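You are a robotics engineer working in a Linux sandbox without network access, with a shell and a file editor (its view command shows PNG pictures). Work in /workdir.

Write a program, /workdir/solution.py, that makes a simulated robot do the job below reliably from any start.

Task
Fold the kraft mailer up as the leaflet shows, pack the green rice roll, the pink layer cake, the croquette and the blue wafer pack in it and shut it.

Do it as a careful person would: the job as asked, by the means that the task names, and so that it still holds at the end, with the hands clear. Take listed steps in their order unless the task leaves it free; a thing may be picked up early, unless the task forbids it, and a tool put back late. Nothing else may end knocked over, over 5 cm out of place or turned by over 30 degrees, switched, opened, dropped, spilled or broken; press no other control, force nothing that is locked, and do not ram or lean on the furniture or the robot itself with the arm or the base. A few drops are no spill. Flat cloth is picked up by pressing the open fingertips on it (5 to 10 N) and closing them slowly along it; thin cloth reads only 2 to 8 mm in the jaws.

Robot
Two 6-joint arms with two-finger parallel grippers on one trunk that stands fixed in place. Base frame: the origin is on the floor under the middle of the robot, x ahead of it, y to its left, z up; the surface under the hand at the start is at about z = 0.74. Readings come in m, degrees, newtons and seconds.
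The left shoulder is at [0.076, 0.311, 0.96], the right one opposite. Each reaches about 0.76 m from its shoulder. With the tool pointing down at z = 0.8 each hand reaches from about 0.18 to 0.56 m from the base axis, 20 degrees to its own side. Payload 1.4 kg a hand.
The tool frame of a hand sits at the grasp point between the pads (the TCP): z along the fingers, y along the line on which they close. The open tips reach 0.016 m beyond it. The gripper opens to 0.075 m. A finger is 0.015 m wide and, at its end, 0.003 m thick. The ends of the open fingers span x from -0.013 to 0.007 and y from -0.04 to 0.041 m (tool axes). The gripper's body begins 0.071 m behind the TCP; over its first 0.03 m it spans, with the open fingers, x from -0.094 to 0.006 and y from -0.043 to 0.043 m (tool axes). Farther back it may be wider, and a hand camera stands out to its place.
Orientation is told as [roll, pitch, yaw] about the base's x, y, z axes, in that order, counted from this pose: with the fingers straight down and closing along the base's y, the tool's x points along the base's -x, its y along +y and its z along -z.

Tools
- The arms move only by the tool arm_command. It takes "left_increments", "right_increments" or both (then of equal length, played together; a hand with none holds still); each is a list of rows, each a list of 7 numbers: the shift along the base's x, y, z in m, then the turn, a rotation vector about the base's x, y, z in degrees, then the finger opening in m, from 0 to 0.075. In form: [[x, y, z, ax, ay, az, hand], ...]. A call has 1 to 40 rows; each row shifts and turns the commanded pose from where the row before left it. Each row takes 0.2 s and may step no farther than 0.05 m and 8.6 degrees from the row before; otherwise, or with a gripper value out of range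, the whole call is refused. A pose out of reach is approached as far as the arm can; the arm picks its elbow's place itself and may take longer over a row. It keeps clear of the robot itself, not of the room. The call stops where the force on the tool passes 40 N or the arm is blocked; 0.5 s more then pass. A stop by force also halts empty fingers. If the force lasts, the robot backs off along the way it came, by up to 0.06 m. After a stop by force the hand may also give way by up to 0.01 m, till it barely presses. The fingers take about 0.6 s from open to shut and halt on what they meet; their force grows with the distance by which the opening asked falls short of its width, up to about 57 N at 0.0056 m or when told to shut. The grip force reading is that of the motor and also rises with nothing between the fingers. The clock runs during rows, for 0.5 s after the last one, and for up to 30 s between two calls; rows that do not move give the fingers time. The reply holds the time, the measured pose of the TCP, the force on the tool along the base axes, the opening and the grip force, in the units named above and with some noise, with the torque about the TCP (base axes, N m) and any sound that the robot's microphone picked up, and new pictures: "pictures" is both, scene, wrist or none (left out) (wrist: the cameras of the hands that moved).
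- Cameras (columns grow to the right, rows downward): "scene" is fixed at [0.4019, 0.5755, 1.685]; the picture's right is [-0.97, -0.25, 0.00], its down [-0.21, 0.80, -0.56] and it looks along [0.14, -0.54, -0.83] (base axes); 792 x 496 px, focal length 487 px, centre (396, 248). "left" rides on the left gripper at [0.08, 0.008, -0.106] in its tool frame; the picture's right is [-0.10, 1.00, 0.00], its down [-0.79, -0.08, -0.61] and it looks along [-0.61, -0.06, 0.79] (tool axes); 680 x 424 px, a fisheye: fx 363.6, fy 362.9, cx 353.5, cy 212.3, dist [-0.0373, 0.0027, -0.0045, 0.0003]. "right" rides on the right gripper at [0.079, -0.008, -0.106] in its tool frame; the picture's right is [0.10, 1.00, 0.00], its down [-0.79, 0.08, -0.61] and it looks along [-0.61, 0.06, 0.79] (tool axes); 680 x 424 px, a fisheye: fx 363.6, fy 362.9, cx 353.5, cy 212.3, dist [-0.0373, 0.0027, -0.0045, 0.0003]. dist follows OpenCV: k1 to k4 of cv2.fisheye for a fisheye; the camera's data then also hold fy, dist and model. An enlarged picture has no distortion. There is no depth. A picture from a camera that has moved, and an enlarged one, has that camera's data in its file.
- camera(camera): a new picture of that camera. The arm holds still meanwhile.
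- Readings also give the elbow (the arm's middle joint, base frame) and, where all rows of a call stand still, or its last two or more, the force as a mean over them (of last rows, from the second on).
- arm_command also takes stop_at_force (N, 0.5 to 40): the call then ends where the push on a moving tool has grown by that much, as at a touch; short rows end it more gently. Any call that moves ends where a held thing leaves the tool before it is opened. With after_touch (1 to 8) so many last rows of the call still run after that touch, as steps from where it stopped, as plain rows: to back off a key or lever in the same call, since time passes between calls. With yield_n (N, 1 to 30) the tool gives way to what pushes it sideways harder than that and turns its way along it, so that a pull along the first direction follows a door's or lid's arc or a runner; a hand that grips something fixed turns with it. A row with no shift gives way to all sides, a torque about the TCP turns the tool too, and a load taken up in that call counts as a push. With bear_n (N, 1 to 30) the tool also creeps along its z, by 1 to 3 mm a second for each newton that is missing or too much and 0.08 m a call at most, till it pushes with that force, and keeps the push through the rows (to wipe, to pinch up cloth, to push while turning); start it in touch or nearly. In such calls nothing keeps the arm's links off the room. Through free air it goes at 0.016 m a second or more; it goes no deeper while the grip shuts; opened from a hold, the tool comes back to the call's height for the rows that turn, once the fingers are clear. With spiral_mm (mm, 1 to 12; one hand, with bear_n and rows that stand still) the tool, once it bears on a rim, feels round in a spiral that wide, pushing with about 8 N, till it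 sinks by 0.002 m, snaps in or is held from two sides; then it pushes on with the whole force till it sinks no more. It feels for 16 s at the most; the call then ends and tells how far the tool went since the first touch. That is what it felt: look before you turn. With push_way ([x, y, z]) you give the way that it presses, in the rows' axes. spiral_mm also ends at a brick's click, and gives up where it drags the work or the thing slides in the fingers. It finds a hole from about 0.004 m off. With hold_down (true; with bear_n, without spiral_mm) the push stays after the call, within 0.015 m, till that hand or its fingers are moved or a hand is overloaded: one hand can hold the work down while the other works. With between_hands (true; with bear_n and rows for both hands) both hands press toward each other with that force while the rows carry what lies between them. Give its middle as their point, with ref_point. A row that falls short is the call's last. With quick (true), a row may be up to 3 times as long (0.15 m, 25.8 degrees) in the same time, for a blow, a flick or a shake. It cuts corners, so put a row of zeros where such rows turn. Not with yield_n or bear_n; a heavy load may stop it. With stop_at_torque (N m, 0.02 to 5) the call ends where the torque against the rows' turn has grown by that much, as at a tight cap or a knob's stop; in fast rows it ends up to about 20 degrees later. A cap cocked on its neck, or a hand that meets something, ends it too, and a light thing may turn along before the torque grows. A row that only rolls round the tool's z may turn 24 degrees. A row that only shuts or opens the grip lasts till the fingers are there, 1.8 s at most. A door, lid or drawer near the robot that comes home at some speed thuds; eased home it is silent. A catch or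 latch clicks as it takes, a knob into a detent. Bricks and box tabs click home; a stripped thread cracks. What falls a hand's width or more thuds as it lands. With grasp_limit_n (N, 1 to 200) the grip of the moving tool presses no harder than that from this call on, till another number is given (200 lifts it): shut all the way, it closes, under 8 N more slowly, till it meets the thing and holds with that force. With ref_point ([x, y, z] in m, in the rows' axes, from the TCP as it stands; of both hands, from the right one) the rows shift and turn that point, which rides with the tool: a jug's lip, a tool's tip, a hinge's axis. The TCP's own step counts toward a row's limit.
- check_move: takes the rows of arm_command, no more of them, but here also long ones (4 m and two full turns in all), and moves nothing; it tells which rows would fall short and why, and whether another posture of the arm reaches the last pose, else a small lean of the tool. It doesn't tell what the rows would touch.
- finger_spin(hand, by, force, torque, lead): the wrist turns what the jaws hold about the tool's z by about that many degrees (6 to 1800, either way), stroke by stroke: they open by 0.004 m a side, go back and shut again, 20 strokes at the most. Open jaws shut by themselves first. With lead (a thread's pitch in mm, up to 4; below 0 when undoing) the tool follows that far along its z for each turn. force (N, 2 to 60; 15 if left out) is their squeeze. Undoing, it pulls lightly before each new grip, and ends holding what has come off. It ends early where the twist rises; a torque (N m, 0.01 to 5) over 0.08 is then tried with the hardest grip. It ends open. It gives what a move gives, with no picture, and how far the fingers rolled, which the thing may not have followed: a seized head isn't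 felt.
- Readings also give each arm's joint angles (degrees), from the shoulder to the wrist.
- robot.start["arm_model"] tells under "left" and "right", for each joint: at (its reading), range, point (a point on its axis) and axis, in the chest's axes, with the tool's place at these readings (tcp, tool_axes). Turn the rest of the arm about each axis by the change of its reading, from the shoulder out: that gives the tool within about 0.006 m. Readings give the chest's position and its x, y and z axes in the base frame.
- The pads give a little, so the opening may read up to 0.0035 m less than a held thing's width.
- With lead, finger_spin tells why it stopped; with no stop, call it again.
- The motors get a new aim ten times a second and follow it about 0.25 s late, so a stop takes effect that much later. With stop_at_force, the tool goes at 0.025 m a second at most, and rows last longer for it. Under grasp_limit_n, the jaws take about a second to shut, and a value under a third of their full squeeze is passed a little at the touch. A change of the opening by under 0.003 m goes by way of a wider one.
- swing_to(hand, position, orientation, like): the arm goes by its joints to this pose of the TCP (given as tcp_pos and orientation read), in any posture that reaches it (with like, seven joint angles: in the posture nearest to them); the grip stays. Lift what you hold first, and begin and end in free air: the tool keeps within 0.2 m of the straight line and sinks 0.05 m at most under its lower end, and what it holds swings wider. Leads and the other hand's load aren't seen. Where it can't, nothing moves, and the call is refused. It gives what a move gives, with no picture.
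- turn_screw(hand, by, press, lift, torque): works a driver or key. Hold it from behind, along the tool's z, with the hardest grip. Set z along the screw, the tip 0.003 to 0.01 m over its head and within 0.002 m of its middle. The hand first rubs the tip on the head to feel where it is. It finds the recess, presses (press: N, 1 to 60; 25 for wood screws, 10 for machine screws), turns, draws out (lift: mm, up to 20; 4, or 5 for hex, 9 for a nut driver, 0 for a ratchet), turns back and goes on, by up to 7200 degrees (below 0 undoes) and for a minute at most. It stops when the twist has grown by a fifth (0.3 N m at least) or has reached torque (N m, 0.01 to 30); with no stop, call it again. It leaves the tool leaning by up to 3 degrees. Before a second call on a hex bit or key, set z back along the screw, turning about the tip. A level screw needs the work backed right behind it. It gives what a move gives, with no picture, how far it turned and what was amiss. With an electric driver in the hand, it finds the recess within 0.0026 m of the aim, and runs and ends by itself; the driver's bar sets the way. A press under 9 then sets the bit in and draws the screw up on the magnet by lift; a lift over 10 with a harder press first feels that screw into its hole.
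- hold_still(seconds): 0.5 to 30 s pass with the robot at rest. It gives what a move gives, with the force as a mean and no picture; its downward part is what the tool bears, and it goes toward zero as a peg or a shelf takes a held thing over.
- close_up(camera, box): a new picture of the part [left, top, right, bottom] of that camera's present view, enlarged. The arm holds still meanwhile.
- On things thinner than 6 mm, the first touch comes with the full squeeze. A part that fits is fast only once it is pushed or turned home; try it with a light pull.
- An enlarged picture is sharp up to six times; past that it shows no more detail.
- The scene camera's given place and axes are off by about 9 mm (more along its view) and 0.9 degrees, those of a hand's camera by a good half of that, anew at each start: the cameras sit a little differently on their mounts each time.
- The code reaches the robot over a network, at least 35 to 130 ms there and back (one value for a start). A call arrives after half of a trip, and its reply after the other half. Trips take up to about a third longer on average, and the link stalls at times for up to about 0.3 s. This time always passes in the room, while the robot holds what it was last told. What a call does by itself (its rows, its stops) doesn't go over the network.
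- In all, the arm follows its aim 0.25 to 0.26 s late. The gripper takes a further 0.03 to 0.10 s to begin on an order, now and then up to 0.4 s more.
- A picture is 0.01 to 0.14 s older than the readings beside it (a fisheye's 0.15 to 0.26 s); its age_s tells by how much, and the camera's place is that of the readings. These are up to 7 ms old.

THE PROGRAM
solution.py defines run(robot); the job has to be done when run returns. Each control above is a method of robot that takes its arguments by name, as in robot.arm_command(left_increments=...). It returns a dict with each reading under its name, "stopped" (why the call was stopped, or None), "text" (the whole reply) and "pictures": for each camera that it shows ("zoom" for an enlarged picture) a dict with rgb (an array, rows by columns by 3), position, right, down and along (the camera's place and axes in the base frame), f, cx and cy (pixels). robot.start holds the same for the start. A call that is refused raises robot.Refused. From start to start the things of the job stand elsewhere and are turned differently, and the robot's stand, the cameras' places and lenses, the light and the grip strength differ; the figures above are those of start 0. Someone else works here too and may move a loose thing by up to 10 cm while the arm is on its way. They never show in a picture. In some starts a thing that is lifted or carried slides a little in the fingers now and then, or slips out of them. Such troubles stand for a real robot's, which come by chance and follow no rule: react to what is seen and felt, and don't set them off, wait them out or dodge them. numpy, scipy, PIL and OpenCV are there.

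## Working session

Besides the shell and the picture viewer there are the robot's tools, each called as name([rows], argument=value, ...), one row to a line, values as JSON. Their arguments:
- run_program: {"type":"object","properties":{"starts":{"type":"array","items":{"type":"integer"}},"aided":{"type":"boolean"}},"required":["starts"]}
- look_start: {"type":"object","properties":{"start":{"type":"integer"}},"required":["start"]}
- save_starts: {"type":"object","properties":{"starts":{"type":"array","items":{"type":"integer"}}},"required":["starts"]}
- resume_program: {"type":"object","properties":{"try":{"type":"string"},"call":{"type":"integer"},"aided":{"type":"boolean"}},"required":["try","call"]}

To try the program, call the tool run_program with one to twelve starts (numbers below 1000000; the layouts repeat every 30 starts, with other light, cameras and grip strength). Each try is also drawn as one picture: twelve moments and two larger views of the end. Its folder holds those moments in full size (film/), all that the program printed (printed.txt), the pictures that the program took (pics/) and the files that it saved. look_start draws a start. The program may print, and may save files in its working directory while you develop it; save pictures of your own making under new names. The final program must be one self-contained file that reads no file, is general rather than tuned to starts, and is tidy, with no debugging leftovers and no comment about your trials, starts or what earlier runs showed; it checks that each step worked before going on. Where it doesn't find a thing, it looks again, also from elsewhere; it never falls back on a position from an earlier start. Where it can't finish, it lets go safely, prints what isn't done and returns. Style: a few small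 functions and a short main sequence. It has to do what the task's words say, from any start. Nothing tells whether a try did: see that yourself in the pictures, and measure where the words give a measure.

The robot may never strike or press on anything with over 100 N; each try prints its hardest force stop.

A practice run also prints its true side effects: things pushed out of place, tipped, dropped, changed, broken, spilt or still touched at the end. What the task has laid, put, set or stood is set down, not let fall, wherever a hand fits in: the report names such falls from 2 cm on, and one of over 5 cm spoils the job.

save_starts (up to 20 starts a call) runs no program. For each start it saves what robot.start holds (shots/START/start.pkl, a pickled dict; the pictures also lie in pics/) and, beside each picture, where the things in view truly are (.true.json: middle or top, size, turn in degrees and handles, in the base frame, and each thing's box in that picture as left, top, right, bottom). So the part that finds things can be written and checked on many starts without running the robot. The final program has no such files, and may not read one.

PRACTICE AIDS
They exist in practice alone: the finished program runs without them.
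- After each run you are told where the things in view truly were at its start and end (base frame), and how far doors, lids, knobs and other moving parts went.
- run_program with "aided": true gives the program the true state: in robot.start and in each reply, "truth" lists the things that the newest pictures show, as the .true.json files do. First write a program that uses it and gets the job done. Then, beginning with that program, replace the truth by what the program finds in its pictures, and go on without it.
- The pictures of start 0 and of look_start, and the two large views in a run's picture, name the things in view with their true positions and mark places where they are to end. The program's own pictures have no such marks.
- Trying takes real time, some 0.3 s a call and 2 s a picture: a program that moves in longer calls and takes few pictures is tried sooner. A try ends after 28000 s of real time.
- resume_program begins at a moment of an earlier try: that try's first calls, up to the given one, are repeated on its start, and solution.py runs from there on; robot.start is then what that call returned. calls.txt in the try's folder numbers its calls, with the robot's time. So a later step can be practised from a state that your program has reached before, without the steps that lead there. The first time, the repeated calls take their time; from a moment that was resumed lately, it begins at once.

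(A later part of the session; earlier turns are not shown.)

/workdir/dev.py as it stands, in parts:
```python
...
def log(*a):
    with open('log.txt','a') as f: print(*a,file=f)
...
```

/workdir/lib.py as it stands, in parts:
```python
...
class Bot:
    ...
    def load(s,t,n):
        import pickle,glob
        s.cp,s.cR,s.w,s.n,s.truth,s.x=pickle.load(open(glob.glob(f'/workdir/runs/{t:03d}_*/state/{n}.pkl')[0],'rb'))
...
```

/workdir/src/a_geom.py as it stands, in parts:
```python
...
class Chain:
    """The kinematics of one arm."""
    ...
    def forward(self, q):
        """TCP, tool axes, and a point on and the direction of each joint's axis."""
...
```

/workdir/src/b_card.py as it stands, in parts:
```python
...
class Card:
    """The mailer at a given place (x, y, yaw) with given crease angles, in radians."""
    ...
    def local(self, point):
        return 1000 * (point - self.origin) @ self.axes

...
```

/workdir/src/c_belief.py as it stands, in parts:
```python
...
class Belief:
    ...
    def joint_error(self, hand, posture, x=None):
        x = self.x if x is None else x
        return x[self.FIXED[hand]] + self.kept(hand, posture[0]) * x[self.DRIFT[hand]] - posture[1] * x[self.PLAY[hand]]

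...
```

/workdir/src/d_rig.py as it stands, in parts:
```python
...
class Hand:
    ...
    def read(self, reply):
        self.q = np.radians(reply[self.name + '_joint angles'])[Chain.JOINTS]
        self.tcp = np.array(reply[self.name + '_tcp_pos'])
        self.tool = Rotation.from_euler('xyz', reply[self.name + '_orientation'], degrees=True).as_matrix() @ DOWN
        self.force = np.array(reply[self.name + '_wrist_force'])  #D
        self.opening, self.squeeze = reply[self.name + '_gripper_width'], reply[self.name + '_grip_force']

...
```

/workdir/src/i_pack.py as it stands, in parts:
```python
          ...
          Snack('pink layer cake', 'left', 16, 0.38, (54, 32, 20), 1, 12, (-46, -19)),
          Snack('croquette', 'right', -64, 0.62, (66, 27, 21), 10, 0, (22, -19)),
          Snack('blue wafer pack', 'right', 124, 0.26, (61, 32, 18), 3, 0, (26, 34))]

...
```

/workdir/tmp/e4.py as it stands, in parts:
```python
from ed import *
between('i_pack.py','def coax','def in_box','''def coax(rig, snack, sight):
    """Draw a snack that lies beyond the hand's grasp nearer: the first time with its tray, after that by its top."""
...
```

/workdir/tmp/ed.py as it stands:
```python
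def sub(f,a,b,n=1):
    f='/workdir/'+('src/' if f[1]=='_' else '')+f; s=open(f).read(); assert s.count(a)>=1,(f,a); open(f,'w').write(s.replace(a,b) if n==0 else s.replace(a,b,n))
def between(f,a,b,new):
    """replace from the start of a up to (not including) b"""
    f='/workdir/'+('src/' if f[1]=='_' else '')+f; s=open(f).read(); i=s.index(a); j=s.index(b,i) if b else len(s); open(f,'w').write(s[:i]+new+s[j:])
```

View /workdir/tmp/v.png

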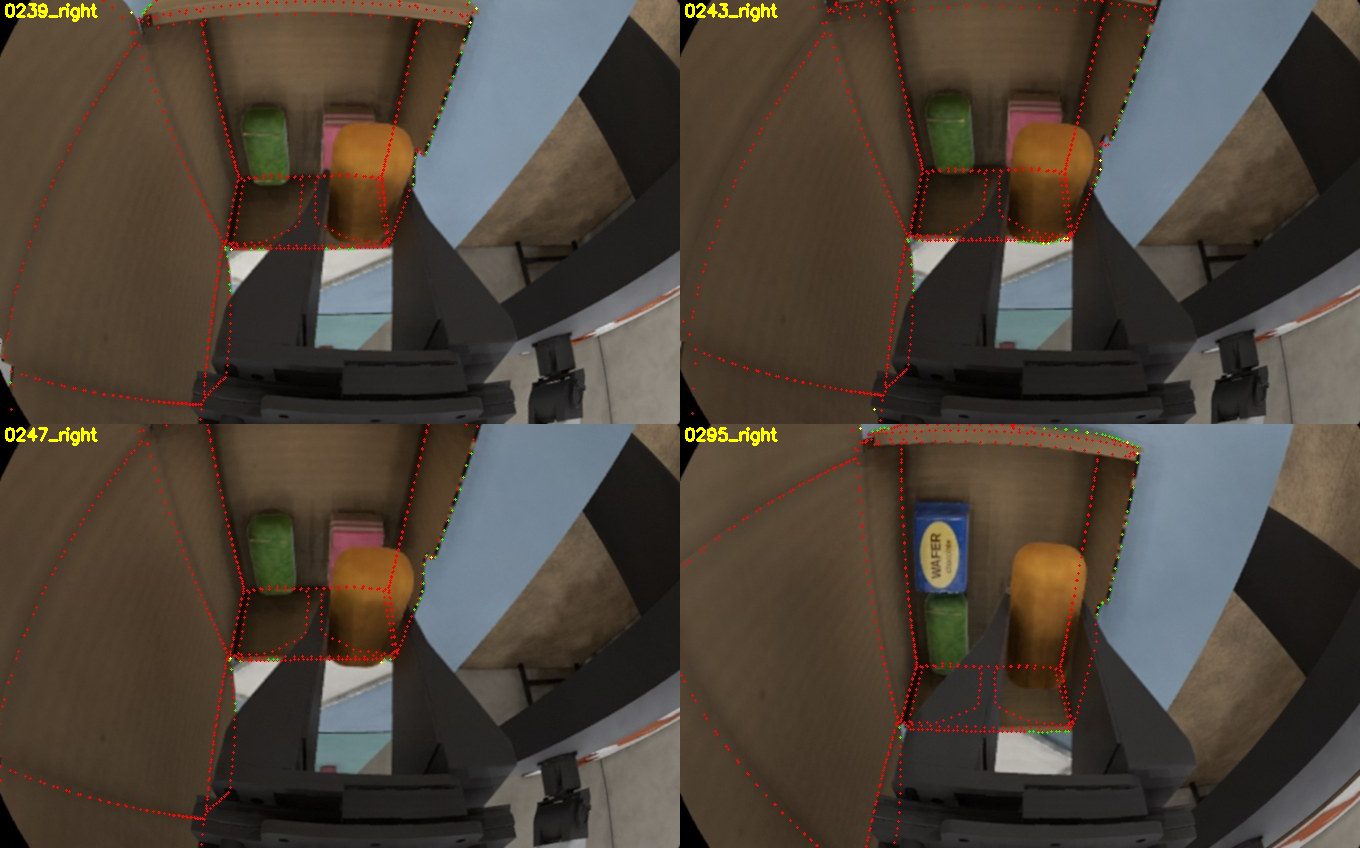

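```bash
cd /workdir; cat > tmp/desc2.py <<'E'
import sys,re,glob; sys.path.insert(0,'/workdir')
from dev import *
for run in sys.argv[1:]:
  for d in sorted(glob.glob(f'/workdir/runs/{run}*')):
    L=open(d+'/log.txt').read().split('\n')
    for i,l in enumerate(L):
        if not l.startswith('held'): continue
        n=int(L[i-1].split()[0]); b,pics,uns,T=pickle.load(open(f'{d}/bp/{n:04d}.pkl','rb')); h=pics[0]['camera']; m=T['kraft mailer']
        c=Card(np.r_[m['centre'][:2],np.radians(m['yaw']),np.zeros(16)]); out=[]
        r=pickle.load(open(f'{d}/rec/{n+2:04d}.pkl','rb'))
        q=np.radians(r[h+'_joint angles'])[Chain.JOINTS]; p,R,P,A=b.chains[h].forward(q+b.joint_error(h,np.array([q,np.zeros(6)])))
        print(d.split('/')[-1],n,l[5:11],'tip',c.local(p+TIP*R[:,2]).round(),'J4',c.local(P[3]).round(),'J5',c.local(P[4]).round(),'J6',c.local(P[5]).round(),[T.get(k,{}).get('now') for k in('back wall','lid','tuck flap')])
print(((P[3:]-p)@R*1000).round(),(A[3:]@R).round(2))
E
python tmp/desc2.py 080 084; ls runs/080_start8/film runs/080_start8/ov | head -80 | tr '\n' ' '
```

```text
080_start23 191 green  tip [-44.  22.  44.] J4 [-12. -59. 286.] J5 [ 25. -13. 226.] J6 [  1. -30. 182.] [87.9, 0.2, 0.5]
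080_start23 214 pink l tip [-24.   6.  67.] J4 [  1.  -0. 326.] J5 [ 28.  36. 255.] J6 [  7.   4. 217.] [87.9, 0.2, 0.5]
080_start23 218 pink l tip [-45. -21.  42.] J4 [  3.   1. 297.] J5 [ 23.  28. 220.] J6 [ -1.  -6. 188.] [87.9, -0.7, 0.7]
080_start3 204 green  tip [-45.  11.  44.] J4 [-13. -67. 286.] J5 [ 26. -26. 225.] J6 [ -0. -41. 181.] [88.2, 0.2, 0.5]
080_start3 227 pink l tip [-26.  -9.  69.] J4 [ -1. -14. 328.] J5 [ 28.  20. 257.] J6 [  5. -10. 219.] [88.2, 0.2, 0.5]
080_start3 231 pink l tip [-22.  -5.  64.] J4 [ -0. -12. 324.] J5 [ 29.  22. 253.] J6 [  7.  -7. 215.] [88.2, -0.8, 0.6]
080_start3 235 pink l tip [-45. -33.  44.] J4 [  1. -11. 299.] J5 [ 23.  15. 223.] J6 [ -2. -18. 190.] [88.2, -1.2, 0.6]
080_start3 258 croque tip [20.  4. 69.] J4 [-10.  -4. 327.] J5 [-32.  33. 256.] J6 [-14.   0. 218.] [88.1, -1.4, -0.4]
080_start3 262 croque tip [ 30. -25.  45.] J4 [-18.  -4. 300.] J5 [-36.  24. 223.] J6 [-15. -12. 191.] [88.1, -1.4, -0.4]
080_start3 285 blue w tip [41. 16. 47.] J4 [ 11. -67. 287.] J5 [-27. -22. 228.] J6 [ -3. -38. 184.] [87.9, -1.5, -1.2]
080_start8 193 green  tip [-52.   9.  44.] J4 [-19. -70. 285.] J5 [ 19. -25. 225.] J6 [ -6. -42. 181.] [87.3, 0.0, 0.1]
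080_start8 216 pink l tip [-46. -32.  40.] J4 [  2.  -9. 296.] J5 [ 22.  17. 219.] J6 [ -2. -17. 187.] [87.3, 0.0, 0.0]
080_start8 239 croque tip [18. -3. 60.] J4 [ 57. -13. 317.] J5 [ 34.  34. 252.] J6 [ 37.  -2. 212.] [87.2, -1.5, -0.3]
080_start8 243 croque tip [17. -4. 58.] J4 [ 54. -11. 315.] J5 [ 31.  34. 249.] J6 [ 34.  -1. 210.] [87.2, -1.2, -0.3]
080_start8 247 croque tip [24. -1. 58.] J4 [ 61.  -9. 316.] J5 [ 39.  37. 249.] J6 [ 42.   1. 211.] [87.2, -1.3, -0.3]
080_start8 251 croque tip [21. -4. 58.] J4 [ 58. -11. 316.] J5 [ 36.  35. 249.] J6 [ 39.  -1. 210.] [87.2, -1.2, -0.3]
080_start8 272 blue w tip [33. 18. 42.] J4 [  4. -66. 283.] J5 [-31. -17. 224.] J6 [-10. -35. 180.] [87.2, -1.2, -0.3]
080_start8 295 croque tip [ 32. -17.  45.] J4 [-14.  -0. 301.] J5 [-33.  29. 224.] J6 [-12.  -7. 192.] [87.2, -1.1, -0.3]
084_start11 212 green  tip [-37.  10.  42.] J4 [ -6. -70. 284.] J5 [ 29. -23. 224.] J6 [  6. -41. 180.] [90.9, 0.2, -0.3]
084_start11 236 pink l tip [-40. -26.  43.] J4 [  2. -45. 298.] J5 [ 28. -10. 227.] J6 [  5. -39. 189.] [90.9, -1.6, -0.3]
084_start11 266 croque tip [ 51. -22.  43.] J4 [ 10. -41. 298.] J5 [-21.  -9. 227.] J6 [  7. -34. 189.] [90.9, -1.6, -0.4]
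084_start11 293 blue w tip [50. 12. 42.] J4 [ 17. -64. 284.] J5 [-24. -26. 222.] J6 [  4. -39. 179.] [90.9, -0.2, -0.4]
084_start11 298 blue w tip [50. 10. 42.] J4 [ 17. -65. 284.] J5 [-24. -28. 221.] J6 [  5. -41. 179.] [90.9, -0.2, -0.4]
084_start11 303 blue w tip [48. 10. 42.] J4 [ 16. -65. 284.] J5 [-26. -27. 222.] J6 [  3. -41. 180.] [90.9, -0.2, -0.4]
084_start11 308 blue w tip [49. 11. 43.] J4 [ 15. -65. 285.] J5 [-26. -27. 222.] J6 [  3. -41. 180.] [90.9, -0.2, -0.4]
084_start11 331 blue w tip [39. 12. 41.] J4 [  7. -64. 284.] J5 [-35. -26. 222.] J6 [ -6. -40. 179.] [90.8, -0.8, -0.4]
084_start11 336 blue w tip [39. 10. 45.] J4 [  7. -67. 286.] J5 [-35. -29. 224.] J6 [ -6. -42. 182.] [90.8, -0.8, -0.4]
[[ -30.  -15. -237.]
 [ -73.  -27. -166.]
 [ -44.   -0. -131.]] [[-0.7  0.7 -0.3]
 [ 0.7  0.7 -0. ]
 [-0.  -0.   1. ]]
runs/080_start8/film: 00_0s.png 01_38s.png 02_67s.png 03_116s.png 04_170s.png 05_256s.png 06_332s.png 07_443s.png 08_519s.png 09_570s.png 10_573s.png 11_598s.png  runs/080_start8/ov: 0004_left.jpg 0004_right.jpg 0004_scene.jpg 0012_left.jpg 0012_right.jpg 0012_scene.jpg 0020_left.jpg 0020_right.jpg 0020_scene.jpg 0028_left.jpg 0028_right.jpg 0028_scene.jpg 0036_left.jpg 0036_right.jpg 0036_scene.jpg 0041_left.jpg 0049_left.jpg 0054_left.jpg 0054_right.jpg 0057_peek.jpg 0065_left.jpg 0065_right.jpg 0068_peek.jpg 0074_left.jpg 0074_right.jpg 0082_right.jpg 0087_left.jpg 0087_right.jpg 0093_left.jpg 0100_peek.jpg 0102_right.jpg 0108_left.jpg 0112_peek.jpg 0114_left.jpg 0118_peek.jpg 0120_left.jpg 0124_left.jpg 0124_right.jpg 0129_right.jpg 0133_peek.jpg 0135_right.jpg 0139_peek.jpg 0141_right.jpg 0148_left.jpg 0158_peek.jpg 0162_right.jpg 0172_peek.jpg 0181_left.jpg 0181_right.jpg 0181_scene.jpg 0193_left.jpg 0202_left.jpg 0216_left.jpg 0225_left.jpg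 0239_right.jpg 0243_right.jpg 0247_right.jpg 0251_right.jpg 0258_right.jpg 0272_right.jpg 0281_right.jpg 0295_right.jpg 0304_right.jpg 0308_left.jpg 0308_right.jpg 
```

```bash
cd /workdir/tmp; python - <<'E'
from ed import *
sub('i_pack.py',"10, 0, (22, -19))","10, 0, (26, 34))")
sub('i_pack.py',"3, 0, (26, 34))","3, 0, (24, -19))")
E
cd ..; cp tmp/stub.py solution.py; python reach.py "[(-0.3,0.3)]"; rm -rf tmp/src_092; cp -r src tmp/src_092; df -h /workdir | tail -1
```

```text
room (-0.3, 0.3) y 0.00 0.00 0.00 edge 0.26
    gaps {'raise_back': 47, 'raise_front': 41, 'first_ears': 39, 'second_ears': 39, 'tuck_in': 34, 'shut_lid': 51}
/dev/vda        252G  7.7G   74G  10% /
```

run_program(starts=[30,51,52,53,55,57,59,35,47,34,50,46], aided=true)

```text
start 30: the program ran to its end; ended at 337 s after 193 calls; force stops 3, the hardest at 42 N; side effects: none; picture: runs/092_start30/film.png
truly, at the start (base frame, m): kraft mailer middle [0.464, -0.024, 0.741], turned 63.0 degrees; green rice roll middle [0.519, 0.379, 0.754], turned -67.0 degrees; kraft mailer inside top [0.461, -0.022, 0.742], turned 63.0 degrees; pink layer cake middle [0.595, 0.405, 0.754], turned -76.0 degrees; croquette middle [0.605, -0.408, 0.754], turned 52.0 degrees; blue wafer pack middle [0.539, -0.363, 0.753], turned 61.0 degrees; kraft mailer left inner wall middle [0.379, -0.193, 0.741], turned to 0.0 degrees (shut 90.0, open 0.0); kraft mailer left wall top middle [0.394, -0.163, 0.741], turned to 0.0 degrees (shut 90.0, open 0.0); kraft mailer left outer wall middle [0.409, -0.134, 0.741], turned to -0.0 degrees (shut 90.0, open 0.0); kraft mailer left back ear middle [0.335, -0.087, 0.741], turned to 0.0 degrees (shut 90.0, open 0.0); kraft mailer left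 front ear middle [0.491, -0.166, 0.741], turned to -0.0 degrees (shut 90.0, open 0.0); kraft mailer left lid wing middle [0.257, -0.039, 0.741], turned to 0.0 degrees (shut 90.0, open 0.0); kraft mailer back wall middle [0.385, 0.016, 0.741], turned to -0.0 degrees (shut 90.0, open 0.0); kraft mailer front wall middle [0.544, -0.064, 0.741], turned to 0.0 degrees (shut 90.0, open 0.0); kraft mailer lid middle [0.306, 0.056, 0.741], turned to -0.0 degrees (shut 90.0, open 0.0); snack tray middle [0.557, 0.392, 0.745], turned -71.0 degrees
truly, at the end (base frame, m): kraft mailer middle [0.44, 0.007, 0.741], turned -94.0 degrees; green rice roll middle [0.519, 0.379, 0.754], turned -67.0 degrees; kraft mailer inside top [0.444, 0.007, 0.742], turned -94.0 degrees; pink layer cake middle [0.595, 0.405, 0.754], turned -76.0 degrees; croquette middle [0.605, -0.408, 0.754], turned 52.0 degrees; blue wafer pack middle [0.539, -0.363, 0.753], turned 61.0 degrees; kraft mailer left front ear middle [0.372, 0.127, 0.764], turned to 0.0 degrees (shut 90.0, open 0.0); kraft mailer right inner wall middle [0.428, -0.182, 0.741], turned to -0.0 degrees (shut 90.0, open 0.0); kraft mailer left lid wing middle [0.54, 0.108, 0.856], turned to 0.6 degrees (shut 90.0, open 0.0); kraft mailer right front ear middle [0.357, -0.103, 0.764], turned to 0.0 degrees (shut 90.0, open 0.0); kraft mailer left inner wall middle [0.452, 0.196, 0.741], turned to -0.0 degrees (shut 90.0, open 0.0); kraft mailer right lid wing middle [0.526, -0.106, 0.856], turned to 0.5 degrees (shut 90.0, open 0.0); kraft mailer right wall top middle [0.43, -0.149, 0.741], turned to -0.0 degrees (shut 90.0, open 0.0); kraft mailer left wall top middle [0.45, 0.163, 0.741], turned to -0.1 degrees (shut 90.0, open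 0.0); kraft mailer left outer wall middle [0.448, 0.13, 0.741], turned to 0.1 degrees (shut 90.0, open 0.0); kraft mailer right outer wall middle [0.432, -0.116, 0.741], turned to 0.0 degrees (shut 90.0, open 0.0)
truly, parts that move: kraft mailer left inner wall turns from 90 (shut) to 0 (open) degrees: 0 at the start, 0 to 0 on the way, -0 at the end; kraft mailer left wall top turns from 90 (shut) to 0 (open) degrees: 0 at the start, -0.1 to 0 on the way, -0.1 at the end; kraft mailer left outer wall turns from 90 (shut) to 0 (open) degrees: -0 at the start, -0 to 0.3 on the way, 0.1 at the end; kraft mailer left back ear turns from 90 (shut) to 0 (open) degrees: 0 at the start, -11.1 to 0.9 on the way, -0.8 at the end; kraft mailer left front ear turns from 90 (shut) to 0 (open) degrees: -0 at the start, -0 to 0.1 on the way, 0 at the end; kraft mailer left lid wing turns from 90 (shut) to 0 (open) degrees: 0 at the start, 0 to 0.8 on the way, 0.6 at the end; kraft mailer back wall turns from 90 (shut) to 0 (open) degrees: -0 at the start, -1 to 143.5 on the way, 73.1 at the end; kraft mailer front wall turns from 90 (shut) to 0 (open) degrees: 0 at the start, 0 to 89.8 on the way, 51.8 at the end
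FAILED raise_front a hand was stopped on its way

start 51: the program ran to its end; ended at 307 s after 181 calls; force stops 3, the hardest at 46 N; side effects: none; picture: runs/092_start51/film.png
truly, at the start (base frame, m): kraft mailer middle [0.446, 0.03, 0.741], turned -120.0 degrees; green rice roll middle [0.52, 0.483, 0.754], turned 141.0 degrees; kraft mailer inside top [0.45, 0.028, 0.742], turned -120.0 degrees; pink layer cake middle [0.466, 0.424, 0.754], turned 132.0 degrees; croquette middle [0.7, -0.339, 0.754], turned 124.0 degrees; blue wafer pack middle [0.636, -0.387, 0.753], turned 133.0 degrees; snack tray middle [0.493, 0.453, 0.745], turned 137.0 degrees; kraft mailer right inner wall middle [0.352, -0.134, 0.741], turned to 0.0 degrees (shut 90.0, open 0.0); kraft mailer right wall top middle [0.368, -0.105, 0.741], turned to 0.0 degrees (shut 90.0, open 0.0); guava juice bottle middle [0.5, 0.89, 0.794], turned -115.0 degrees; kraft mailer left front ear middle [0.428, 0.174, 0.741], turned to -0.0 degrees (shut 90.0, open 0.0); kraft mailer right back ear middle [0.464, -0.113, 0.741], turned to 0.0 degrees (shut 90.0, open 0.0); kraft mailer right outer wall middle [0.385, -0.076, 0.741], turned to -0.0 degrees (shut 90.0, open 0.0)
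truly, at the end (base frame, m): kraft mailer middle [0.441, 0.006, 0.741], turned -86.0 degrees; green rice roll middle [0.52, 0.483, 0.754], turned 141.0 degrees; kraft mailer inside top [0.445, 0.006, 0.742], turned -86.0 degrees; pink layer cake middle [0.466, 0.424, 0.754], turned 132.0 degrees; croquette middle [0.7, -0.339, 0.754], turned 124.0 degrees; blue wafer pack middle [0.636, -0.387, 0.753], turned 133.0 degrees; kraft mailer left lid wing middle [0.523, 0.118, 0.857], turned to 0.7 degrees (shut 90.0, open 0.0); kraft mailer right front ear middle [0.372, -0.114, 0.764], turned to -0.0 degrees (shut 90.0, open 0.0); kraft mailer left inner wall middle [0.428, 0.195, 0.742], turned to -0.1 degrees (shut 90.0, open 0.0); kraft mailer left front ear middle [0.358, 0.116, 0.765], turned to 0.2 degrees (shut 90.0, open 0.0); kraft mailer right inner wall middle [0.453, -0.183, 0.741], turned to -0.0 degrees (shut 90.0, open 0.0); kraft mailer left wall top middle [0.431, 0.162, 0.741], turned to -0.1 degrees (shut 90.0, open 0.0); kraft mailer right lid wing middle [0.537, -0.095, 0.857], turned to 0.7 degrees (shut 90.0, open 0.0); kraft mailer right wall top middle [0.451, -0.15, 0.741], turned to -0.0 degrees (shut 90.0, open 0.0); kraft mailer left outer wall middle [0.433, 0.129, 0.741], turned to 0.4 degrees (shut 90.0, open 0.0); kraft mailer right outer wall middle [0.449, -0.117, 0.741], turned to 0.1 degrees (shut 90.0, open 0.0)
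truly, parts that move: kraft mailer right inner wall turns from 90 (shut) to 0 (open) degrees: 0 at the start, -0.1 to 0 on the way, -0 at the end; kraft mailer right wall top turns from 90 (shut) to 0 (open) degrees: 0 at the start, -0.1 to 0 on the way, -0 at the end; kraft mailer left front ear turns from 90 (shut) to 0 (open) degrees: -0 at the start, -0 to 0.3 on the way, 0.2 at the end; kraft mailer right back ear turns from 90 (shut) to 0 (open) degrees: 0 at the start, -10.4 to 1.3 on the way, -0.8 at the end; kraft mailer right outer wall turns from 90 (shut) to 0 (open) degrees: -0 at the start, -0.5 to 0.7 on the way, 0.1 at the end; kraft mailer left wall top turns from 90 (shut) to 0 (open) degrees: 0 at the start, -0.1 to 0 on the way, -0.1 at the end; kraft mailer left inner wall turns from 90 (shut) to 0 (open) degrees: 0 at the start, -0.1 to 0 on the way, -0.1 at the end; kraft mailer left outer wall turns from 90 (shut) to 0 (open) degrees: -0 at the start, -0 to 0.7 on the way, 0.4 at the end
FAILED raise_front a hand was stopped on its way

start 52: the program ran to its end; ended at 348 s after 200 calls; force stops 1, the hardest at 40 N; side effects: none; picture: runs/092_start52/film.png
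truly, at the start (base frame, m): kraft mailer middle [0.468, 0.099, 0.741], turned -78.0 degrees; green rice roll middle [0.594, 0.393, 0.754], turned -104.0 degrees; kraft mailer inside top [0.472, 0.1, 0.742], turned -78.0 degrees; pink layer cake middle [0.67, 0.368, 0.754], turned -113.0 degrees; croquette middle [0.533, -0.3, 0.754], turned 156.0 degrees; blue wafer pack middle [0.504, -0.375, 0.753], turned 165.0 degrees; kraft mailer right front ear middle [0.405, -0.031, 0.741], turned to -0.0 degrees (shut 90.0, open 0.0); kraft mailer left front ear middle [0.359, 0.195, 0.741], turned to -0.0 degrees (shut 90.0, open 0.0); kraft mailer right wall top middle [0.499, -0.054, 0.741], turned to 0.0 degrees (shut 90.0, open 0.0); kraft mailer right inner wall middle [0.506, -0.086, 0.741], turned to 0.0 degrees (shut 90.0, open 0.0); kraft mailer front wall middle [0.381, 0.082, 0.741], turned to 0.0 degrees (shut 90.0, open 0.0); kraft mailer right outer wall middle [0.493, -0.021, 0.741], turned to -0.0 degrees (shut 90.0, open 0.0); kraft mailer left outer wall middle [0.444, 0.22, 0.741], turned to -0.0 degrees (shut 90.0, open 0.0); kraft mailer left wall top middle [0.437, 0.253, 0.741], turned to 0.0 degrees (shut 90.0, open 0.0); kraft mailer left inner wall middle [0.43, 0.285, 0.741], turned to 0.0 degrees (shut 90.0, open 0.0); kraft mailer right back ear middle [0.577, 0.004, 0.741], turned to 0.0 degrees (shut 90.0, open 0.0)
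truly, at the end (base frame, m): kraft mailer middle [0.444, 0.038, 0.741], turned -95.0 degrees; green rice roll middle [0.594, 0.393, 0.754], turned -104.0 degrees; kraft mailer inside top [0.448, 0.037, 0.742], turned -95.0 degrees; pink layer cake middle [0.67, 0.368, 0.754], turned -113.0 degrees; croquette middle [0.533, -0.3, 0.754], turned 156.0 degrees; blue wafer pack middle [0.504, -0.375, 0.753], turned 165.0 degrees; kraft mailer right inner wall middle [0.429, -0.151, 0.741], turned to -0.1 degrees (shut 90.0, open 0.0); kraft mailer right lid wing middle [0.525, -0.076, 0.857], turned to 0.7 degrees (shut 90.0, open 0.0); kraft mailer left front ear middle [0.379, 0.158, 0.765], turned to 0.0 degrees (shut 90.0, open 0.0); kraft mailer right front ear middle [0.361, -0.071, 0.766], turned to 0.2 degrees (shut 90.0, open 0.0); kraft mailer right wall top middle [0.431, -0.118, 0.741], turned to -0.1 degrees (shut 90.0, open 0.0); kraft mailer left inner wall middle [0.459, 0.226, 0.741], turned to -0.1 degrees (shut 90.0, open 0.0); kraft mailer left lid wing middle [0.542, 0.137, 0.857], turned to 0.6 degrees (shut 90.0, open 0.0); kraft mailer right outer wall middle [0.434, -0.085, 0.741], turned to 0.1 degrees (shut 90.0, open 0.0); kraft mailer left wall top middle [0.457, 0.193, 0.741], turned to -0.1 degrees (shut 90.0, open 0.0); kraft mailer right back ear middle [0.501, -0.083, 0.769], turned to -0.8 degrees (shut 90.0, open 0.0)
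truly, parts that move: kraft mailer right front ear turns from 90 (shut) to 0 (open) degrees: -0 at the start, -0 to 0.3 on the way, 0.2 at the end; kraft mailer left front ear turns from 90 (shut) to 0 (open) degrees: -0 at the start, -0 to 0.1 on the way, 0 at the end; kraft mailer right wall top turns from 90 (shut) to 0 (open) degrees: 0 at the start, -0.1 to 0 on the way, -0.1 at the end; kraft mailer right inner wall turns from 90 (shut) to 0 (open) degrees: 0 at the start, -0.1 to 0 on the way, -0.1 at the end; kraft mailer front wall turns from 90 (shut) to 0 (open) degrees: 0 at the start, 0 to 89.8 on the way, 56.2 at the end; kraft mailer right outer wall turns from 90 (shut) to 0 (open) degrees: -0 at the start, -0 to 0.4 on the way, 0.1 at the end; kraft mailer left outer wall turns from 90 (shut) to 0 (open) degrees: -0 at the start, -0 to 0.8 on the way, 0.3 at the end; kraft mailer left wall top turns from 90 (shut) to 0 (open) degrees: 0 at the start, -0.1 to 0 on the way, -0.1 at the end
FAILED raise_front the finger slid off the front wall

start 53: the program ran to its end; ended at 340 s after 194 calls; force stops 3, the hardest at 45 N; side effects: none; picture: runs/092_start53/film.png
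truly, at the start (base frame, m): kraft mailer middle [0.456, -0.045, 0.741], turned -70.0 degrees; green rice roll middle [0.478, 0.355, 0.754], turned 150.0 degrees; kraft mailer inside top [0.459, -0.044, 0.742], turned -70.0 degrees; pink layer cake middle [0.434, 0.289, 0.754], turned 141.0 degrees; croquette middle [0.673, -0.494, 0.754], turned -72.0 degrees; blue wafer pack middle [0.748, -0.465, 0.753], turned -63.0 degrees; kraft mailer left front ear middle [0.335, 0.034, 0.741], turned to -0.0 degrees (shut 90.0, open 0.0); kraft mailer left wall top middle [0.403, 0.102, 0.741], turned to 0.0 degrees (shut 90.0, open 0.0); kraft mailer left inner wall middle [0.392, 0.133, 0.741], turned to 0.0 degrees (shut 90.0, open 0.0); kraft mailer left outer wall middle [0.414, 0.071, 0.741], turned to -0.0 degrees (shut 90.0, open 0.0); kraft mailer front wall middle [0.372, -0.075, 0.741], turned to 0.0 degrees (shut 90.0, open 0.0); kraft mailer left back ear middle [0.499, 0.093, 0.741], turned to 0.0 degrees (shut 90.0, open 0.0); kraft mailer back wall middle [0.54, -0.015, 0.741], turned to -0.0 degrees (shut 90.0, open 0.0); kraft mailer right front ear middle [0.412, -0.183, 0.741], turned to -0.0 degrees (shut 90.0, open 0.0); snack tray middle [0.456, 0.322, 0.745], turned 146.0 degrees; kraft mailer right outer wall middle [0.497, -0.161, 0.741], turned to -0.0 degrees (shut 90.0, open 0.0)
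truly, at the end (base frame, m): kraft mailer middle [0.435, -0.059, 0.741], turned -93.0 degrees; green rice roll middle [0.478, 0.355, 0.754], turned 150.0 degrees; kraft mailer inside top [0.438, -0.059, 0.742], turned -93.0 degrees; pink layer cake middle [0.434, 0.289, 0.754], turned 141.0 degrees; croquette middle [0.673, -0.494, 0.754], turned -72.0 degrees; blue wafer pack middle [0.748, -0.465, 0.753], turned -63.0 degrees; kraft mailer left front ear middle [0.365, 0.06, 0.765], turned to 0.2 degrees (shut 90.0, open 0.0); kraft mailer right lid wing middle [0.513, -0.171, 0.858], turned to 0.5 degrees (shut 90.0, open 0.0); kraft mailer right front ear middle [0.352, -0.17, 0.764], turned to 0.1 degrees (shut 90.0, open 0.0); kraft mailer right inner wall middle [0.424, -0.248, 0.741], turned to -0.1 degrees (shut 90.0, open 0.0); kraft mailer left inner wall middle [0.445, 0.13, 0.741], turned to -0.0 degrees (shut 90.0, open 0.0); kraft mailer right wall top middle [0.426, -0.215, 0.741], turned to -0.1 degrees (shut 90.0, open 0.0); kraft mailer left wall top middle [0.443, 0.097, 0.741], turned to -0.0 degrees (shut 90.0, open 0.0); kraft mailer left lid wing middle [0.525, 0.043, 0.858], turned to 0.5 degrees (shut 90.0, open 0.0); kraft mailer right outer wall middle [0.428, -0.182, 0.741], turned to 0.1 degrees (shut 90.0, open 0.0); snack tray middle [0.456, 0.322, 0.745], turned 146.0 degrees
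truly, parts that move: kraft mailer left front ear turns from 90 (shut) to 0 (open) degrees: -0 at the start, -0 to 0.3 on the way, 0.2 at the end; kraft mailer left wall top turns from 90 (shut) to 0 (open) degrees: 0 at the start, -0.1 to 0 on the way, -0 at the end; kraft mailer left inner wall turns from 90 (shut) to 0 (open) degrees: 0 at the start, -0.1 to 0 on the way, -0 at the end; kraft mailer left outer wall turns from 90 (shut) to 0 (open) degrees: -0 at the start, -0 to 0.4 on the way, 0.1 at the end; kraft mailer front wall turns from 90 (shut) to 0 (open) degrees: 0 at the start, 0 to 88.9 on the way, 52.8 at the end; kraft mailer left back ear turns from 90 (shut) to 0 (open) degrees: 0 at the start, -20.1 to 1.3 on the way, -8.4 at the end; kraft mailer back wall turns from 90 (shut) to 0 (open) degrees: -0 at the start, -0.9 to 146.5 on the way, 76.9 at the end; kraft mailer right front ear turns from 90 (shut) to 0 (open) degrees: -0 at the start, -0.2 to 0.1 on the way, 0.1 at the end
FAILED raise_front a hand was stopped on its way

start 55: the program ran to its end; ended at 348 s after 203 calls; force stops 1, the hardest at 40 N; side effects: none; picture: runs/092_start55/film.png
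truly, at the start (base frame, m): kraft mailer middle [0.343, -0.188, 0.741], turned 104.0 degrees; green rice roll middle [0.517, 0.177, 0.754], turned 75.0 degrees; kraft mailer inside top [0.34, -0.189, 0.742], turned 104.0 degrees; pink layer cake middle [0.442, 0.203, 0.754], turned 66.0 degrees; croquette middle [0.345, -0.514, 0.754], turned -125.0 degrees; blue wafer pack middle [0.413, -0.557, 0.753], turned -116.0 degrees; kraft mailer left inner wall middle [0.389, -0.371, 0.741], turned to 0.0 degrees (shut 90.0, open 0.0); kraft mailer left wall top middle [0.381, -0.339, 0.741], turned to -0.0 degrees (shut 90.0, open 0.0); kraft mailer left back ear middle [0.286, -0.32, 0.741], turned to 0.0 degrees (shut 90.0, open 0.0); kraft mailer left outer wall middle [0.373, -0.307, 0.741], turned to -0.0 degrees (shut 90.0, open 0.0); snack tray middle [0.379, -0.535, 0.745], turned -122.0 degrees; kraft mailer left lid wing middle [0.196, -0.334, 0.741], turned to 0.0 degrees (shut 90.0, open 0.0); kraft mailer left front ear middle [0.456, -0.278, 0.741], turned to -0.0 degrees (shut 90.0, open 0.0); snack tray middle [0.48, 0.19, 0.745], turned 71.0 degrees; kraft mailer back wall middle [0.257, -0.209, 0.741], turned to -0.0 degrees (shut 90.0, open 0.0); kraft mailer lid middle [0.172, -0.23, 0.741], turned to -0.0 degrees (shut 90.0, open 0.0)
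truly, at the end (base frame, m): kraft mailer middle [0.421, -0.178, 0.741], turned -102.0 degrees; green rice roll middle [0.517, 0.177, 0.754], turned 75.0 degrees; kraft mailer inside top [0.425, -0.178, 0.742], turned -102.0 degrees; pink layer cake middle [0.442, 0.203, 0.754], turned 66.0 degrees; croquette middle [0.345, -0.514, 0.754], turned -125.0 degrees; blue wafer pack middle [0.413, -0.557, 0.753], turned -116.0 degrees; kraft mailer right lid wing middle [0.482, -0.3, 0.858], turned to 0.5 degrees (shut 90.0, open 0.0); kraft mailer left front ear middle [0.372, -0.049, 0.765], turned to 0.2 degrees (shut 90.0, open 0.0); kraft mailer right inner wall middle [0.38, -0.362, 0.741], turned to 0.0 degrees (shut 90.0, open 0.0); kraft mailer right wall top middle [0.387, -0.33, 0.741], turned to -0.0 degrees (shut 90.0, open 0.0); kraft mailer left inner wall middle [0.461, 0.007, 0.742], turned to -0.0 degrees (shut 90.0, open 0.0); kraft mailer right front ear middle [0.323, -0.274, 0.765], turned to 0.0 degrees (shut 90.0, open 0.0); snack tray middle [0.379, -0.535, 0.745], turned -122.0 degrees; kraft mailer right back ear middle [0.463, -0.304, 0.769], turned to -8.8 degrees (shut 90.0, open 0.0); kraft mailer left wall top middle [0.454, -0.025, 0.741], turned to -0.0 degrees (shut 90.0, open 0.0); kraft mailer left lid wing middle [0.527, -0.091, 0.858], turned to 0.5 degrees (shut 90.0, open 0.0)
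truly, parts that move: kraft mailer left inner wall turns from 90 (shut) to 0 (open) degrees: 0 at the start, 0 to 0 on the way, -0 at the end; kraft mailer left wall top turns from 90 (shut) to 0 (open) degrees: -0 at the start, -0 to -0 on the way, -0 at the end; kraft mailer left back ear turns from 90 (shut) to 0 (open) degrees: 0 at the start, -21.1 to 0.5 on the way, -8.8 at the end; kraft mailer left outer wall turns from 90 (shut) to 0 (open) degrees: -0 at the start, -0 to 0.7 on the way, 0.3 at the end; kraft mailer left lid wing turns from 90 (shut) to 0 (open) degrees: 0 at the start, 0 to 1 on the way, 0.5 at the end; kraft mailer left front ear turns from 90 (shut) to 0 (open) degrees: -0 at the start, -0 to 0.2 on the way, 0.2 at the end; kraft mailer back wall turns from 90 (shut) to 0 (open) degrees: -0 at the start, -0 to 146.9 on the way, 76.6 at the end; kraft mailer lid turns from 90 (shut) to 0 (open) degrees: -0 at the start, -9.5 to 5.7 on the way, 0.2 at the end
FAILED raise_front a hand was stopped on its way

start 57: the program ran to its end; ended at 310 s after 182 calls; force stops 1, the hardest at 40 N; side effects: none; picture: runs/092_start57/film.png
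truly, at the start (base frame, m): kraft mailer middle [0.353, -0.127, 0.741], turned -105.0 degrees; green rice roll middle [0.494, 0.23, 0.754], turned 62.0 degrees; kraft mailer inside top [0.357, -0.128, 0.742], turned -105.0 degrees; pink layer cake middle [0.426, 0.273, 0.754], turned 53.0 degrees; croquette middle [0.434, -0.468, 0.754], turned -102.0 degrees; blue wafer pack middle [0.513, -0.481, 0.753], turned -93.0 degrees; snack tray middle [0.46, 0.251, 0.745], turned 58.0 degrees; guava juice bottle middle [0.35, 0.74, 0.794], turned -115.0 degrees; kraft mailer right inner wall middle [0.303, -0.309, 0.741], turned to 0.0 degrees (shut 90.0, open 0.0); kraft mailer right wall top middle [0.312, -0.278, 0.741], turned to 0.0 degrees (shut 90.0, open 0.0); snack tray middle [0.473, -0.474, 0.745], turned -99.0 degrees; kraft mailer right outer wall middle [0.321, -0.246, 0.741], turned to -0.0 degrees (shut 90.0, open 0.0); kraft mailer right front ear middle [0.238, -0.215, 0.741], turned to -0.0 degrees (shut 90.0, open 0.0); mango juice bottle middle [0.35, 0.82, 0.794], turned -90.0 degrees; melon juice bottle middle [0.44, 0.82, 0.794], turned -140.0 degrees; kraft mailer right back ear middle [0.407, -0.261, 0.741], turned to 0.0 degrees (shut 90.0, open 0.0)
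truly, at the end (base frame, m): kraft mailer middle [0.429, -0.124, 0.741], turned -98.0 degrees; green rice roll middle [0.494, 0.23, 0.754], turned 62.0 degrees; kraft mailer inside top [0.433, -0.124, 0.742], turned -98.0 degrees; pink layer cake middle [0.426, 0.273, 0.754], turned 53.0 degrees; croquette middle [0.434, -0.468, 0.754], turned -102.0 degrees; blue wafer pack middle [0.513, -0.481, 0.753], turned -93.0 degrees; kraft mailer right lid wing middle [0.501, -0.242, 0.858], turned to 0.5 degrees (shut 90.0, open 0.0); kraft mailer left front ear middle [0.371, 0.001, 0.765], turned to 0.2 degrees (shut 90.0, open 0.0); kraft mailer right inner wall middle [0.403, -0.311, 0.741], turned to -0.0 degrees (shut 90.0, open 0.0); kraft mailer right front ear middle [0.339, -0.227, 0.765], turned to 0.2 degrees (shut 90.0, open 0.0); kraft mailer right wall top middle [0.408, -0.279, 0.741], turned to -0.1 degrees (shut 90.0, open 0.0); kraft mailer left inner wall middle [0.455, 0.064, 0.741], turned to -0.0 degrees (shut 90.0, open 0.0); kraft mailer left wall top middle [0.451, 0.031, 0.741], turned to -0.0 degrees (shut 90.0, open 0.0); kraft mailer right back ear middle [0.478, -0.247, 0.769], turned to -0.8 degrees (shut 90.0, open 0.0); kraft mailer right outer wall middle [0.412, -0.246, 0.741], turned to 0.2 degrees (shut 90.0, open 0.0); kraft mailer left lid wing middle [0.53, -0.03, 0.858], turned to 0.6 degrees (shut 90.0, open 0.0)
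truly, parts that move: kraft mailer right inner wall turns from 90 (shut) to 0 (open) degrees: 0 at the start, 0 to 0 on the way, -0 at the end; kraft mailer right wall top turns from 90 (shut) to 0 (open) degrees: 0 at the start, -0.1 to 0 on the way, -0.1 at the end; kraft mailer right outer wall turns from 90 (shut) to 0 (open) degrees: -0 at the start, -0 to 0.5 on the way, 0.2 at the end; kraft mailer right front ear turns from 90 (shut) to 0 (open) degrees: -0 at the start, -0 to 0.3 on the way, 0.2 at the end; kraft mailer right back ear turns from 90 (shut) to 0 (open) degrees: 0 at the start, -13.5 to 0.7 on the way, -0.8 at the end; kraft mailer right lid wing turns from 90 (shut) to 0 (open) degrees: 0 at the start, 0 to 0.8 on the way, 0.5 at the end; kraft mailer back wall turns from 90 (shut) to 0 (open) degrees: -0 at the start, -0 to 144.7 on the way, 75.8 at the end; kraft mailer lid turns from 90 (shut) to 0 (open) degrees: -0 at the start, -8.3 to 5.7 on the way, 0 at the end
FAILED raise_front a hand was stopped on its way

start 59: the program ran to its end; ended at 311 s after 183 calls; force stops 3, the hardest at 40 N; side effects: none; picture: runs/092_start59/film.png
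truly, at the start (base frame, m): kraft mailer middle [0.375, -0.038, 0.741], turned -103.0 degrees; green rice roll middle [0.408, 0.37, 0.754], turned 106.0 degrees; kraft mailer inside top [0.379, -0.039, 0.742], turned -103.0 degrees; pink layer cake middle [0.33, 0.353, 0.754], turned 97.0 degrees; croquette middle [0.596, -0.406, 0.754], turned -125.0 degrees; blue wafer pack middle [0.664, -0.449, 0.753], turned -116.0 degrees; kraft mailer right wall top middle [0.34, -0.191, 0.741], turned to 0.0 degrees (shut 90.0, open 0.0); kraft mailer right outer wall middle [0.348, -0.158, 0.741], turned to -0.0 degrees (shut 90.0, open 0.0); kraft mailer left front ear middle [0.315, 0.093, 0.741], turned to -0.0 degrees (shut 90.0, open 0.0); kraft mailer right inner wall middle [0.333, -0.223, 0.741], turned to 0.0 degrees (shut 90.0, open 0.0); kraft mailer right back ear middle [0.435, -0.17, 0.741], turned to 0.0 degrees (shut 90.0, open 0.0); kraft mailer right front ear middle [0.264, -0.131, 0.741], turned to -0.0 degrees (shut 90.0, open 0.0); kraft mailer left wall top middle [0.41, 0.114, 0.741], turned to 0.0 degrees (shut 90.0, open 0.0); kraft mailer left outer wall middle [0.402, 0.082, 0.741], turned to -0.0 degrees (shut 90.0, open 0.0); kraft mailer left inner wall middle [0.417, 0.146, 0.741], turned to 0.0 degrees (shut 90.0, open 0.0); kraft mailer front wall middle [0.289, -0.019, 0.741], turned to 0.0 degrees (shut 90.0, open 0.0)
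truly, at the end (base frame, m): kraft mailer middle [0.462, -0.012, 0.741], turned -81.0 degrees; green rice roll middle [0.408, 0.37, 0.754], turned 106.0 degrees; kraft mailer inside top [0.466, -0.012, 0.742], turned -81.0 degrees; pink layer cake middle [0.33, 0.353, 0.754], turned 97.0 degrees; croquette middle [0.596, -0.406, 0.754], turned -125.0 degrees; blue wafer pack middle [0.664, -0.449, 0.753], turned -116.0 degrees; kraft mailer left inner wall middle [0.433, 0.175, 0.741], turned to -0.0 degrees (shut 90.0, open 0.0); kraft mailer right front ear middle [0.405, -0.137, 0.765], turned to 0.2 degrees (shut 90.0, open 0.0); kraft mailer left front ear middle [0.37, 0.09, 0.765], turned to 0.3 degrees (shut 90.0, open 0.0); snack tray middle [0.369, 0.361, 0.745], turned 102.0 degrees; kraft mailer left lid wing middle [0.534, 0.107, 0.857], turned to 0.9 degrees (shut 90.0, open 0.0); kraft mailer left wall top middle [0.438, 0.142, 0.741], turned to -0.0 degrees (shut 90.0, open 0.0); kraft mailer left outer wall middle [0.443, 0.109, 0.741], turned to 0.0 degrees (shut 90.0, open 0.0); kraft mailer right inner wall middle [0.49, -0.199, 0.741], turned to -0.0 degrees (shut 90.0, open 0.0); kraft mailer right wall top middle [0.485, -0.167, 0.741], turned to -0.0 degrees (shut 90.0, open 0.0); kraft mailer left back ear middle [0.511, 0.112, 0.769], turned to -3.0 degrees (shut 90.0, open 0.0)
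truly, parts that move: kraft mailer right wall top turns from 90 (shut) to 0 (open) degrees: 0 at the start, -0.2 to 0 on the way, -0 at the end; kraft mailer right outer wall turns from 90 (shut) to 0 (open) degrees: -0 at the start, -0 to 0.6 on the way, 0 at the end; kraft mailer left front ear turns from 90 (shut) to 0 (open) degrees: -0 at the start, -0 to 0.4 on the way, 0.3 at the end; kraft mailer right inner wall turns from 90 (shut) to 0 (open) degrees: 0 at the start, -0.1 to 0 on the way, -0 at the end; kraft mailer right back ear turns from 90 (shut) to 0 (open) degrees: 0 at the start, -15.5 to 0.4 on the way, -3 at the end; kraft mailer right front ear turns from 90 (shut) to 0 (open) degrees: -0 at the start, -0 to 0.2 on the way, 0.2 at the end; kraft mailer left wall top turns from 90 (shut) to 0 (open) degrees: 0 at the start, -0.1 to 0 on the way, -0 at the end; kraft mailer left outer wall turns from 90 (shut) to 0 (open) degrees: -0 at the start, -0 to 0.5 on the way, 0 at the end
FAILED raise_front a hand was stopped on its way

start 35: the program ran to its end; ended at 328 s after 193 calls; force stops 1, the hardest at 40 N; side effects: none; picture: runs/092_start35/film.png
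truly, at the start (base frame, m): kraft mailer middle [0.485, -0.148, 0.741], turned 88.0 degrees; green rice roll middle [0.448, 0.245, 0.754], turned -73.0 degrees; kraft mailer inside top [0.481, -0.148, 0.742], turned 88.0 degrees; pink layer cake middle [0.526, 0.262, 0.754], turned -82.0 degrees; croquette middle [0.335, -0.493, 0.754], turned -105.0 degrees; blue wafer pack middle [0.413, -0.51, 0.753], turned -96.0 degrees; snack tray middle [0.374, -0.501, 0.745], turned -102.0 degrees; snack tray middle [0.487, 0.253, 0.745], turned -77.0 degrees; kraft mailer left lid wing middle [0.303, -0.25, 0.741], turned to 0.0 degrees (shut 90.0, open 0.0); kraft mailer left back ear middle [0.394, -0.261, 0.741], turned to 0.0 degrees (shut 90.0, open 0.0); kraft mailer left inner wall middle [0.479, -0.337, 0.741], turned to 0.0 degrees (shut 90.0, open 0.0); kraft mailer left wall top middle [0.48, -0.304, 0.741], turned to 0.0 degrees (shut 90.0, open 0.0); kraft mailer left outer wall middle [0.481, -0.271, 0.741], turned to -0.0 degrees (shut 90.0, open 0.0)
truly, at the end (base frame, m): kraft mailer middle [0.444, -0.104, 0.741], turned -96.0 degrees; green rice roll middle [0.448, 0.245, 0.754], turned -73.0 degrees; kraft mailer inside top [0.448, -0.104, 0.742], turned -96.0 degrees; pink layer cake middle [0.526, 0.262, 0.754], turned -82.0 degrees; croquette middle [0.335, -0.493, 0.754], turned -105.0 degrees; blue wafer pack middle [0.413, -0.51, 0.753], turned -96.0 degrees; kraft mailer left front ear middle [0.381, 0.019, 0.765], turned to 0.2 degrees (shut 90.0, open 0.0); kraft mailer right lid wing middle [0.517, -0.219, 0.858], turned to 0.7 degrees (shut 90.0, open 0.0); kraft mailer right inner wall middle [0.423, -0.292, 0.741], turned to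 0.0 degrees (shut 90.0, open 0.0); kraft mailer left inner wall middle [0.464, 0.084, 0.741], turned to -0.0 degrees (shut 90.0, open 0.0); kraft mailer right front ear middle [0.356, -0.21, 0.765], turned to 0.2 degrees (shut 90.0, open 0.0); kraft mailer left wall top middle [0.461, 0.052, 0.741], turned to -0.0 degrees (shut 90.0, open 0.0); kraft mailer right wall top middle [0.427, -0.259, 0.741], turned to -0.0 degrees (shut 90.0, open 0.0); kraft mailer left lid wing middle [0.54, -0.007, 0.858], turned to 0.6 degrees (shut 90.0, open 0.0); kraft mailer left outer wall middle [0.457, 0.019, 0.741], turned to 0.3 degrees (shut 90.0, open 0.0); snack tray middle [0.487, 0.253, 0.745], turned -77.0 degrees
truly, parts that move: kraft mailer left lid wing turns from 90 (shut) to 0 (open) degrees: 0 at the start, 0 to 0.9 on the way, 0.6 at the end; kraft mailer left back ear turns from 90 (shut) to 0 (open) degrees: 0 at the start, -24.4 to 0.4 on the way, -10.5 at the end; kraft mailer left inner wall turns from 90 (shut) to 0 (open) degrees: 0 at the start, 0 to 0 on the way, -0 at the end; kraft mailer left wall top turns from 90 (shut) to 0 (open) degrees: 0 at the start, -0.1 to 0 on the way, -0 at the end; kraft mailer left outer wall turns from 90 (shut) to 0 (open) degrees: -0 at the start, -0 to 0.7 on the way, 0.3 at the end; kraft mailer back wall turns from 90 (shut) to 0 (open) degrees: -0 at the start, -0 to 148 on the way, 76.6 at the end; kraft mailer lid turns from 90 (shut) to 0 (open) degrees: -0 at the start, -12.7 to 5.5 on the way, 0.1 at the end; kraft mailer left front ear turns from 90 (shut) to 0 (open) degrees: -0 at the start, -0 to 0.3 on the way, 0.2 at the end
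FAILED raise_front a hand was stopped on its way

start 47: the program ran to its end; ended at 305 s after 184 calls; force stops 2, the hardest at 40 N; side effects: none; picture: runs/092_start47/film.png
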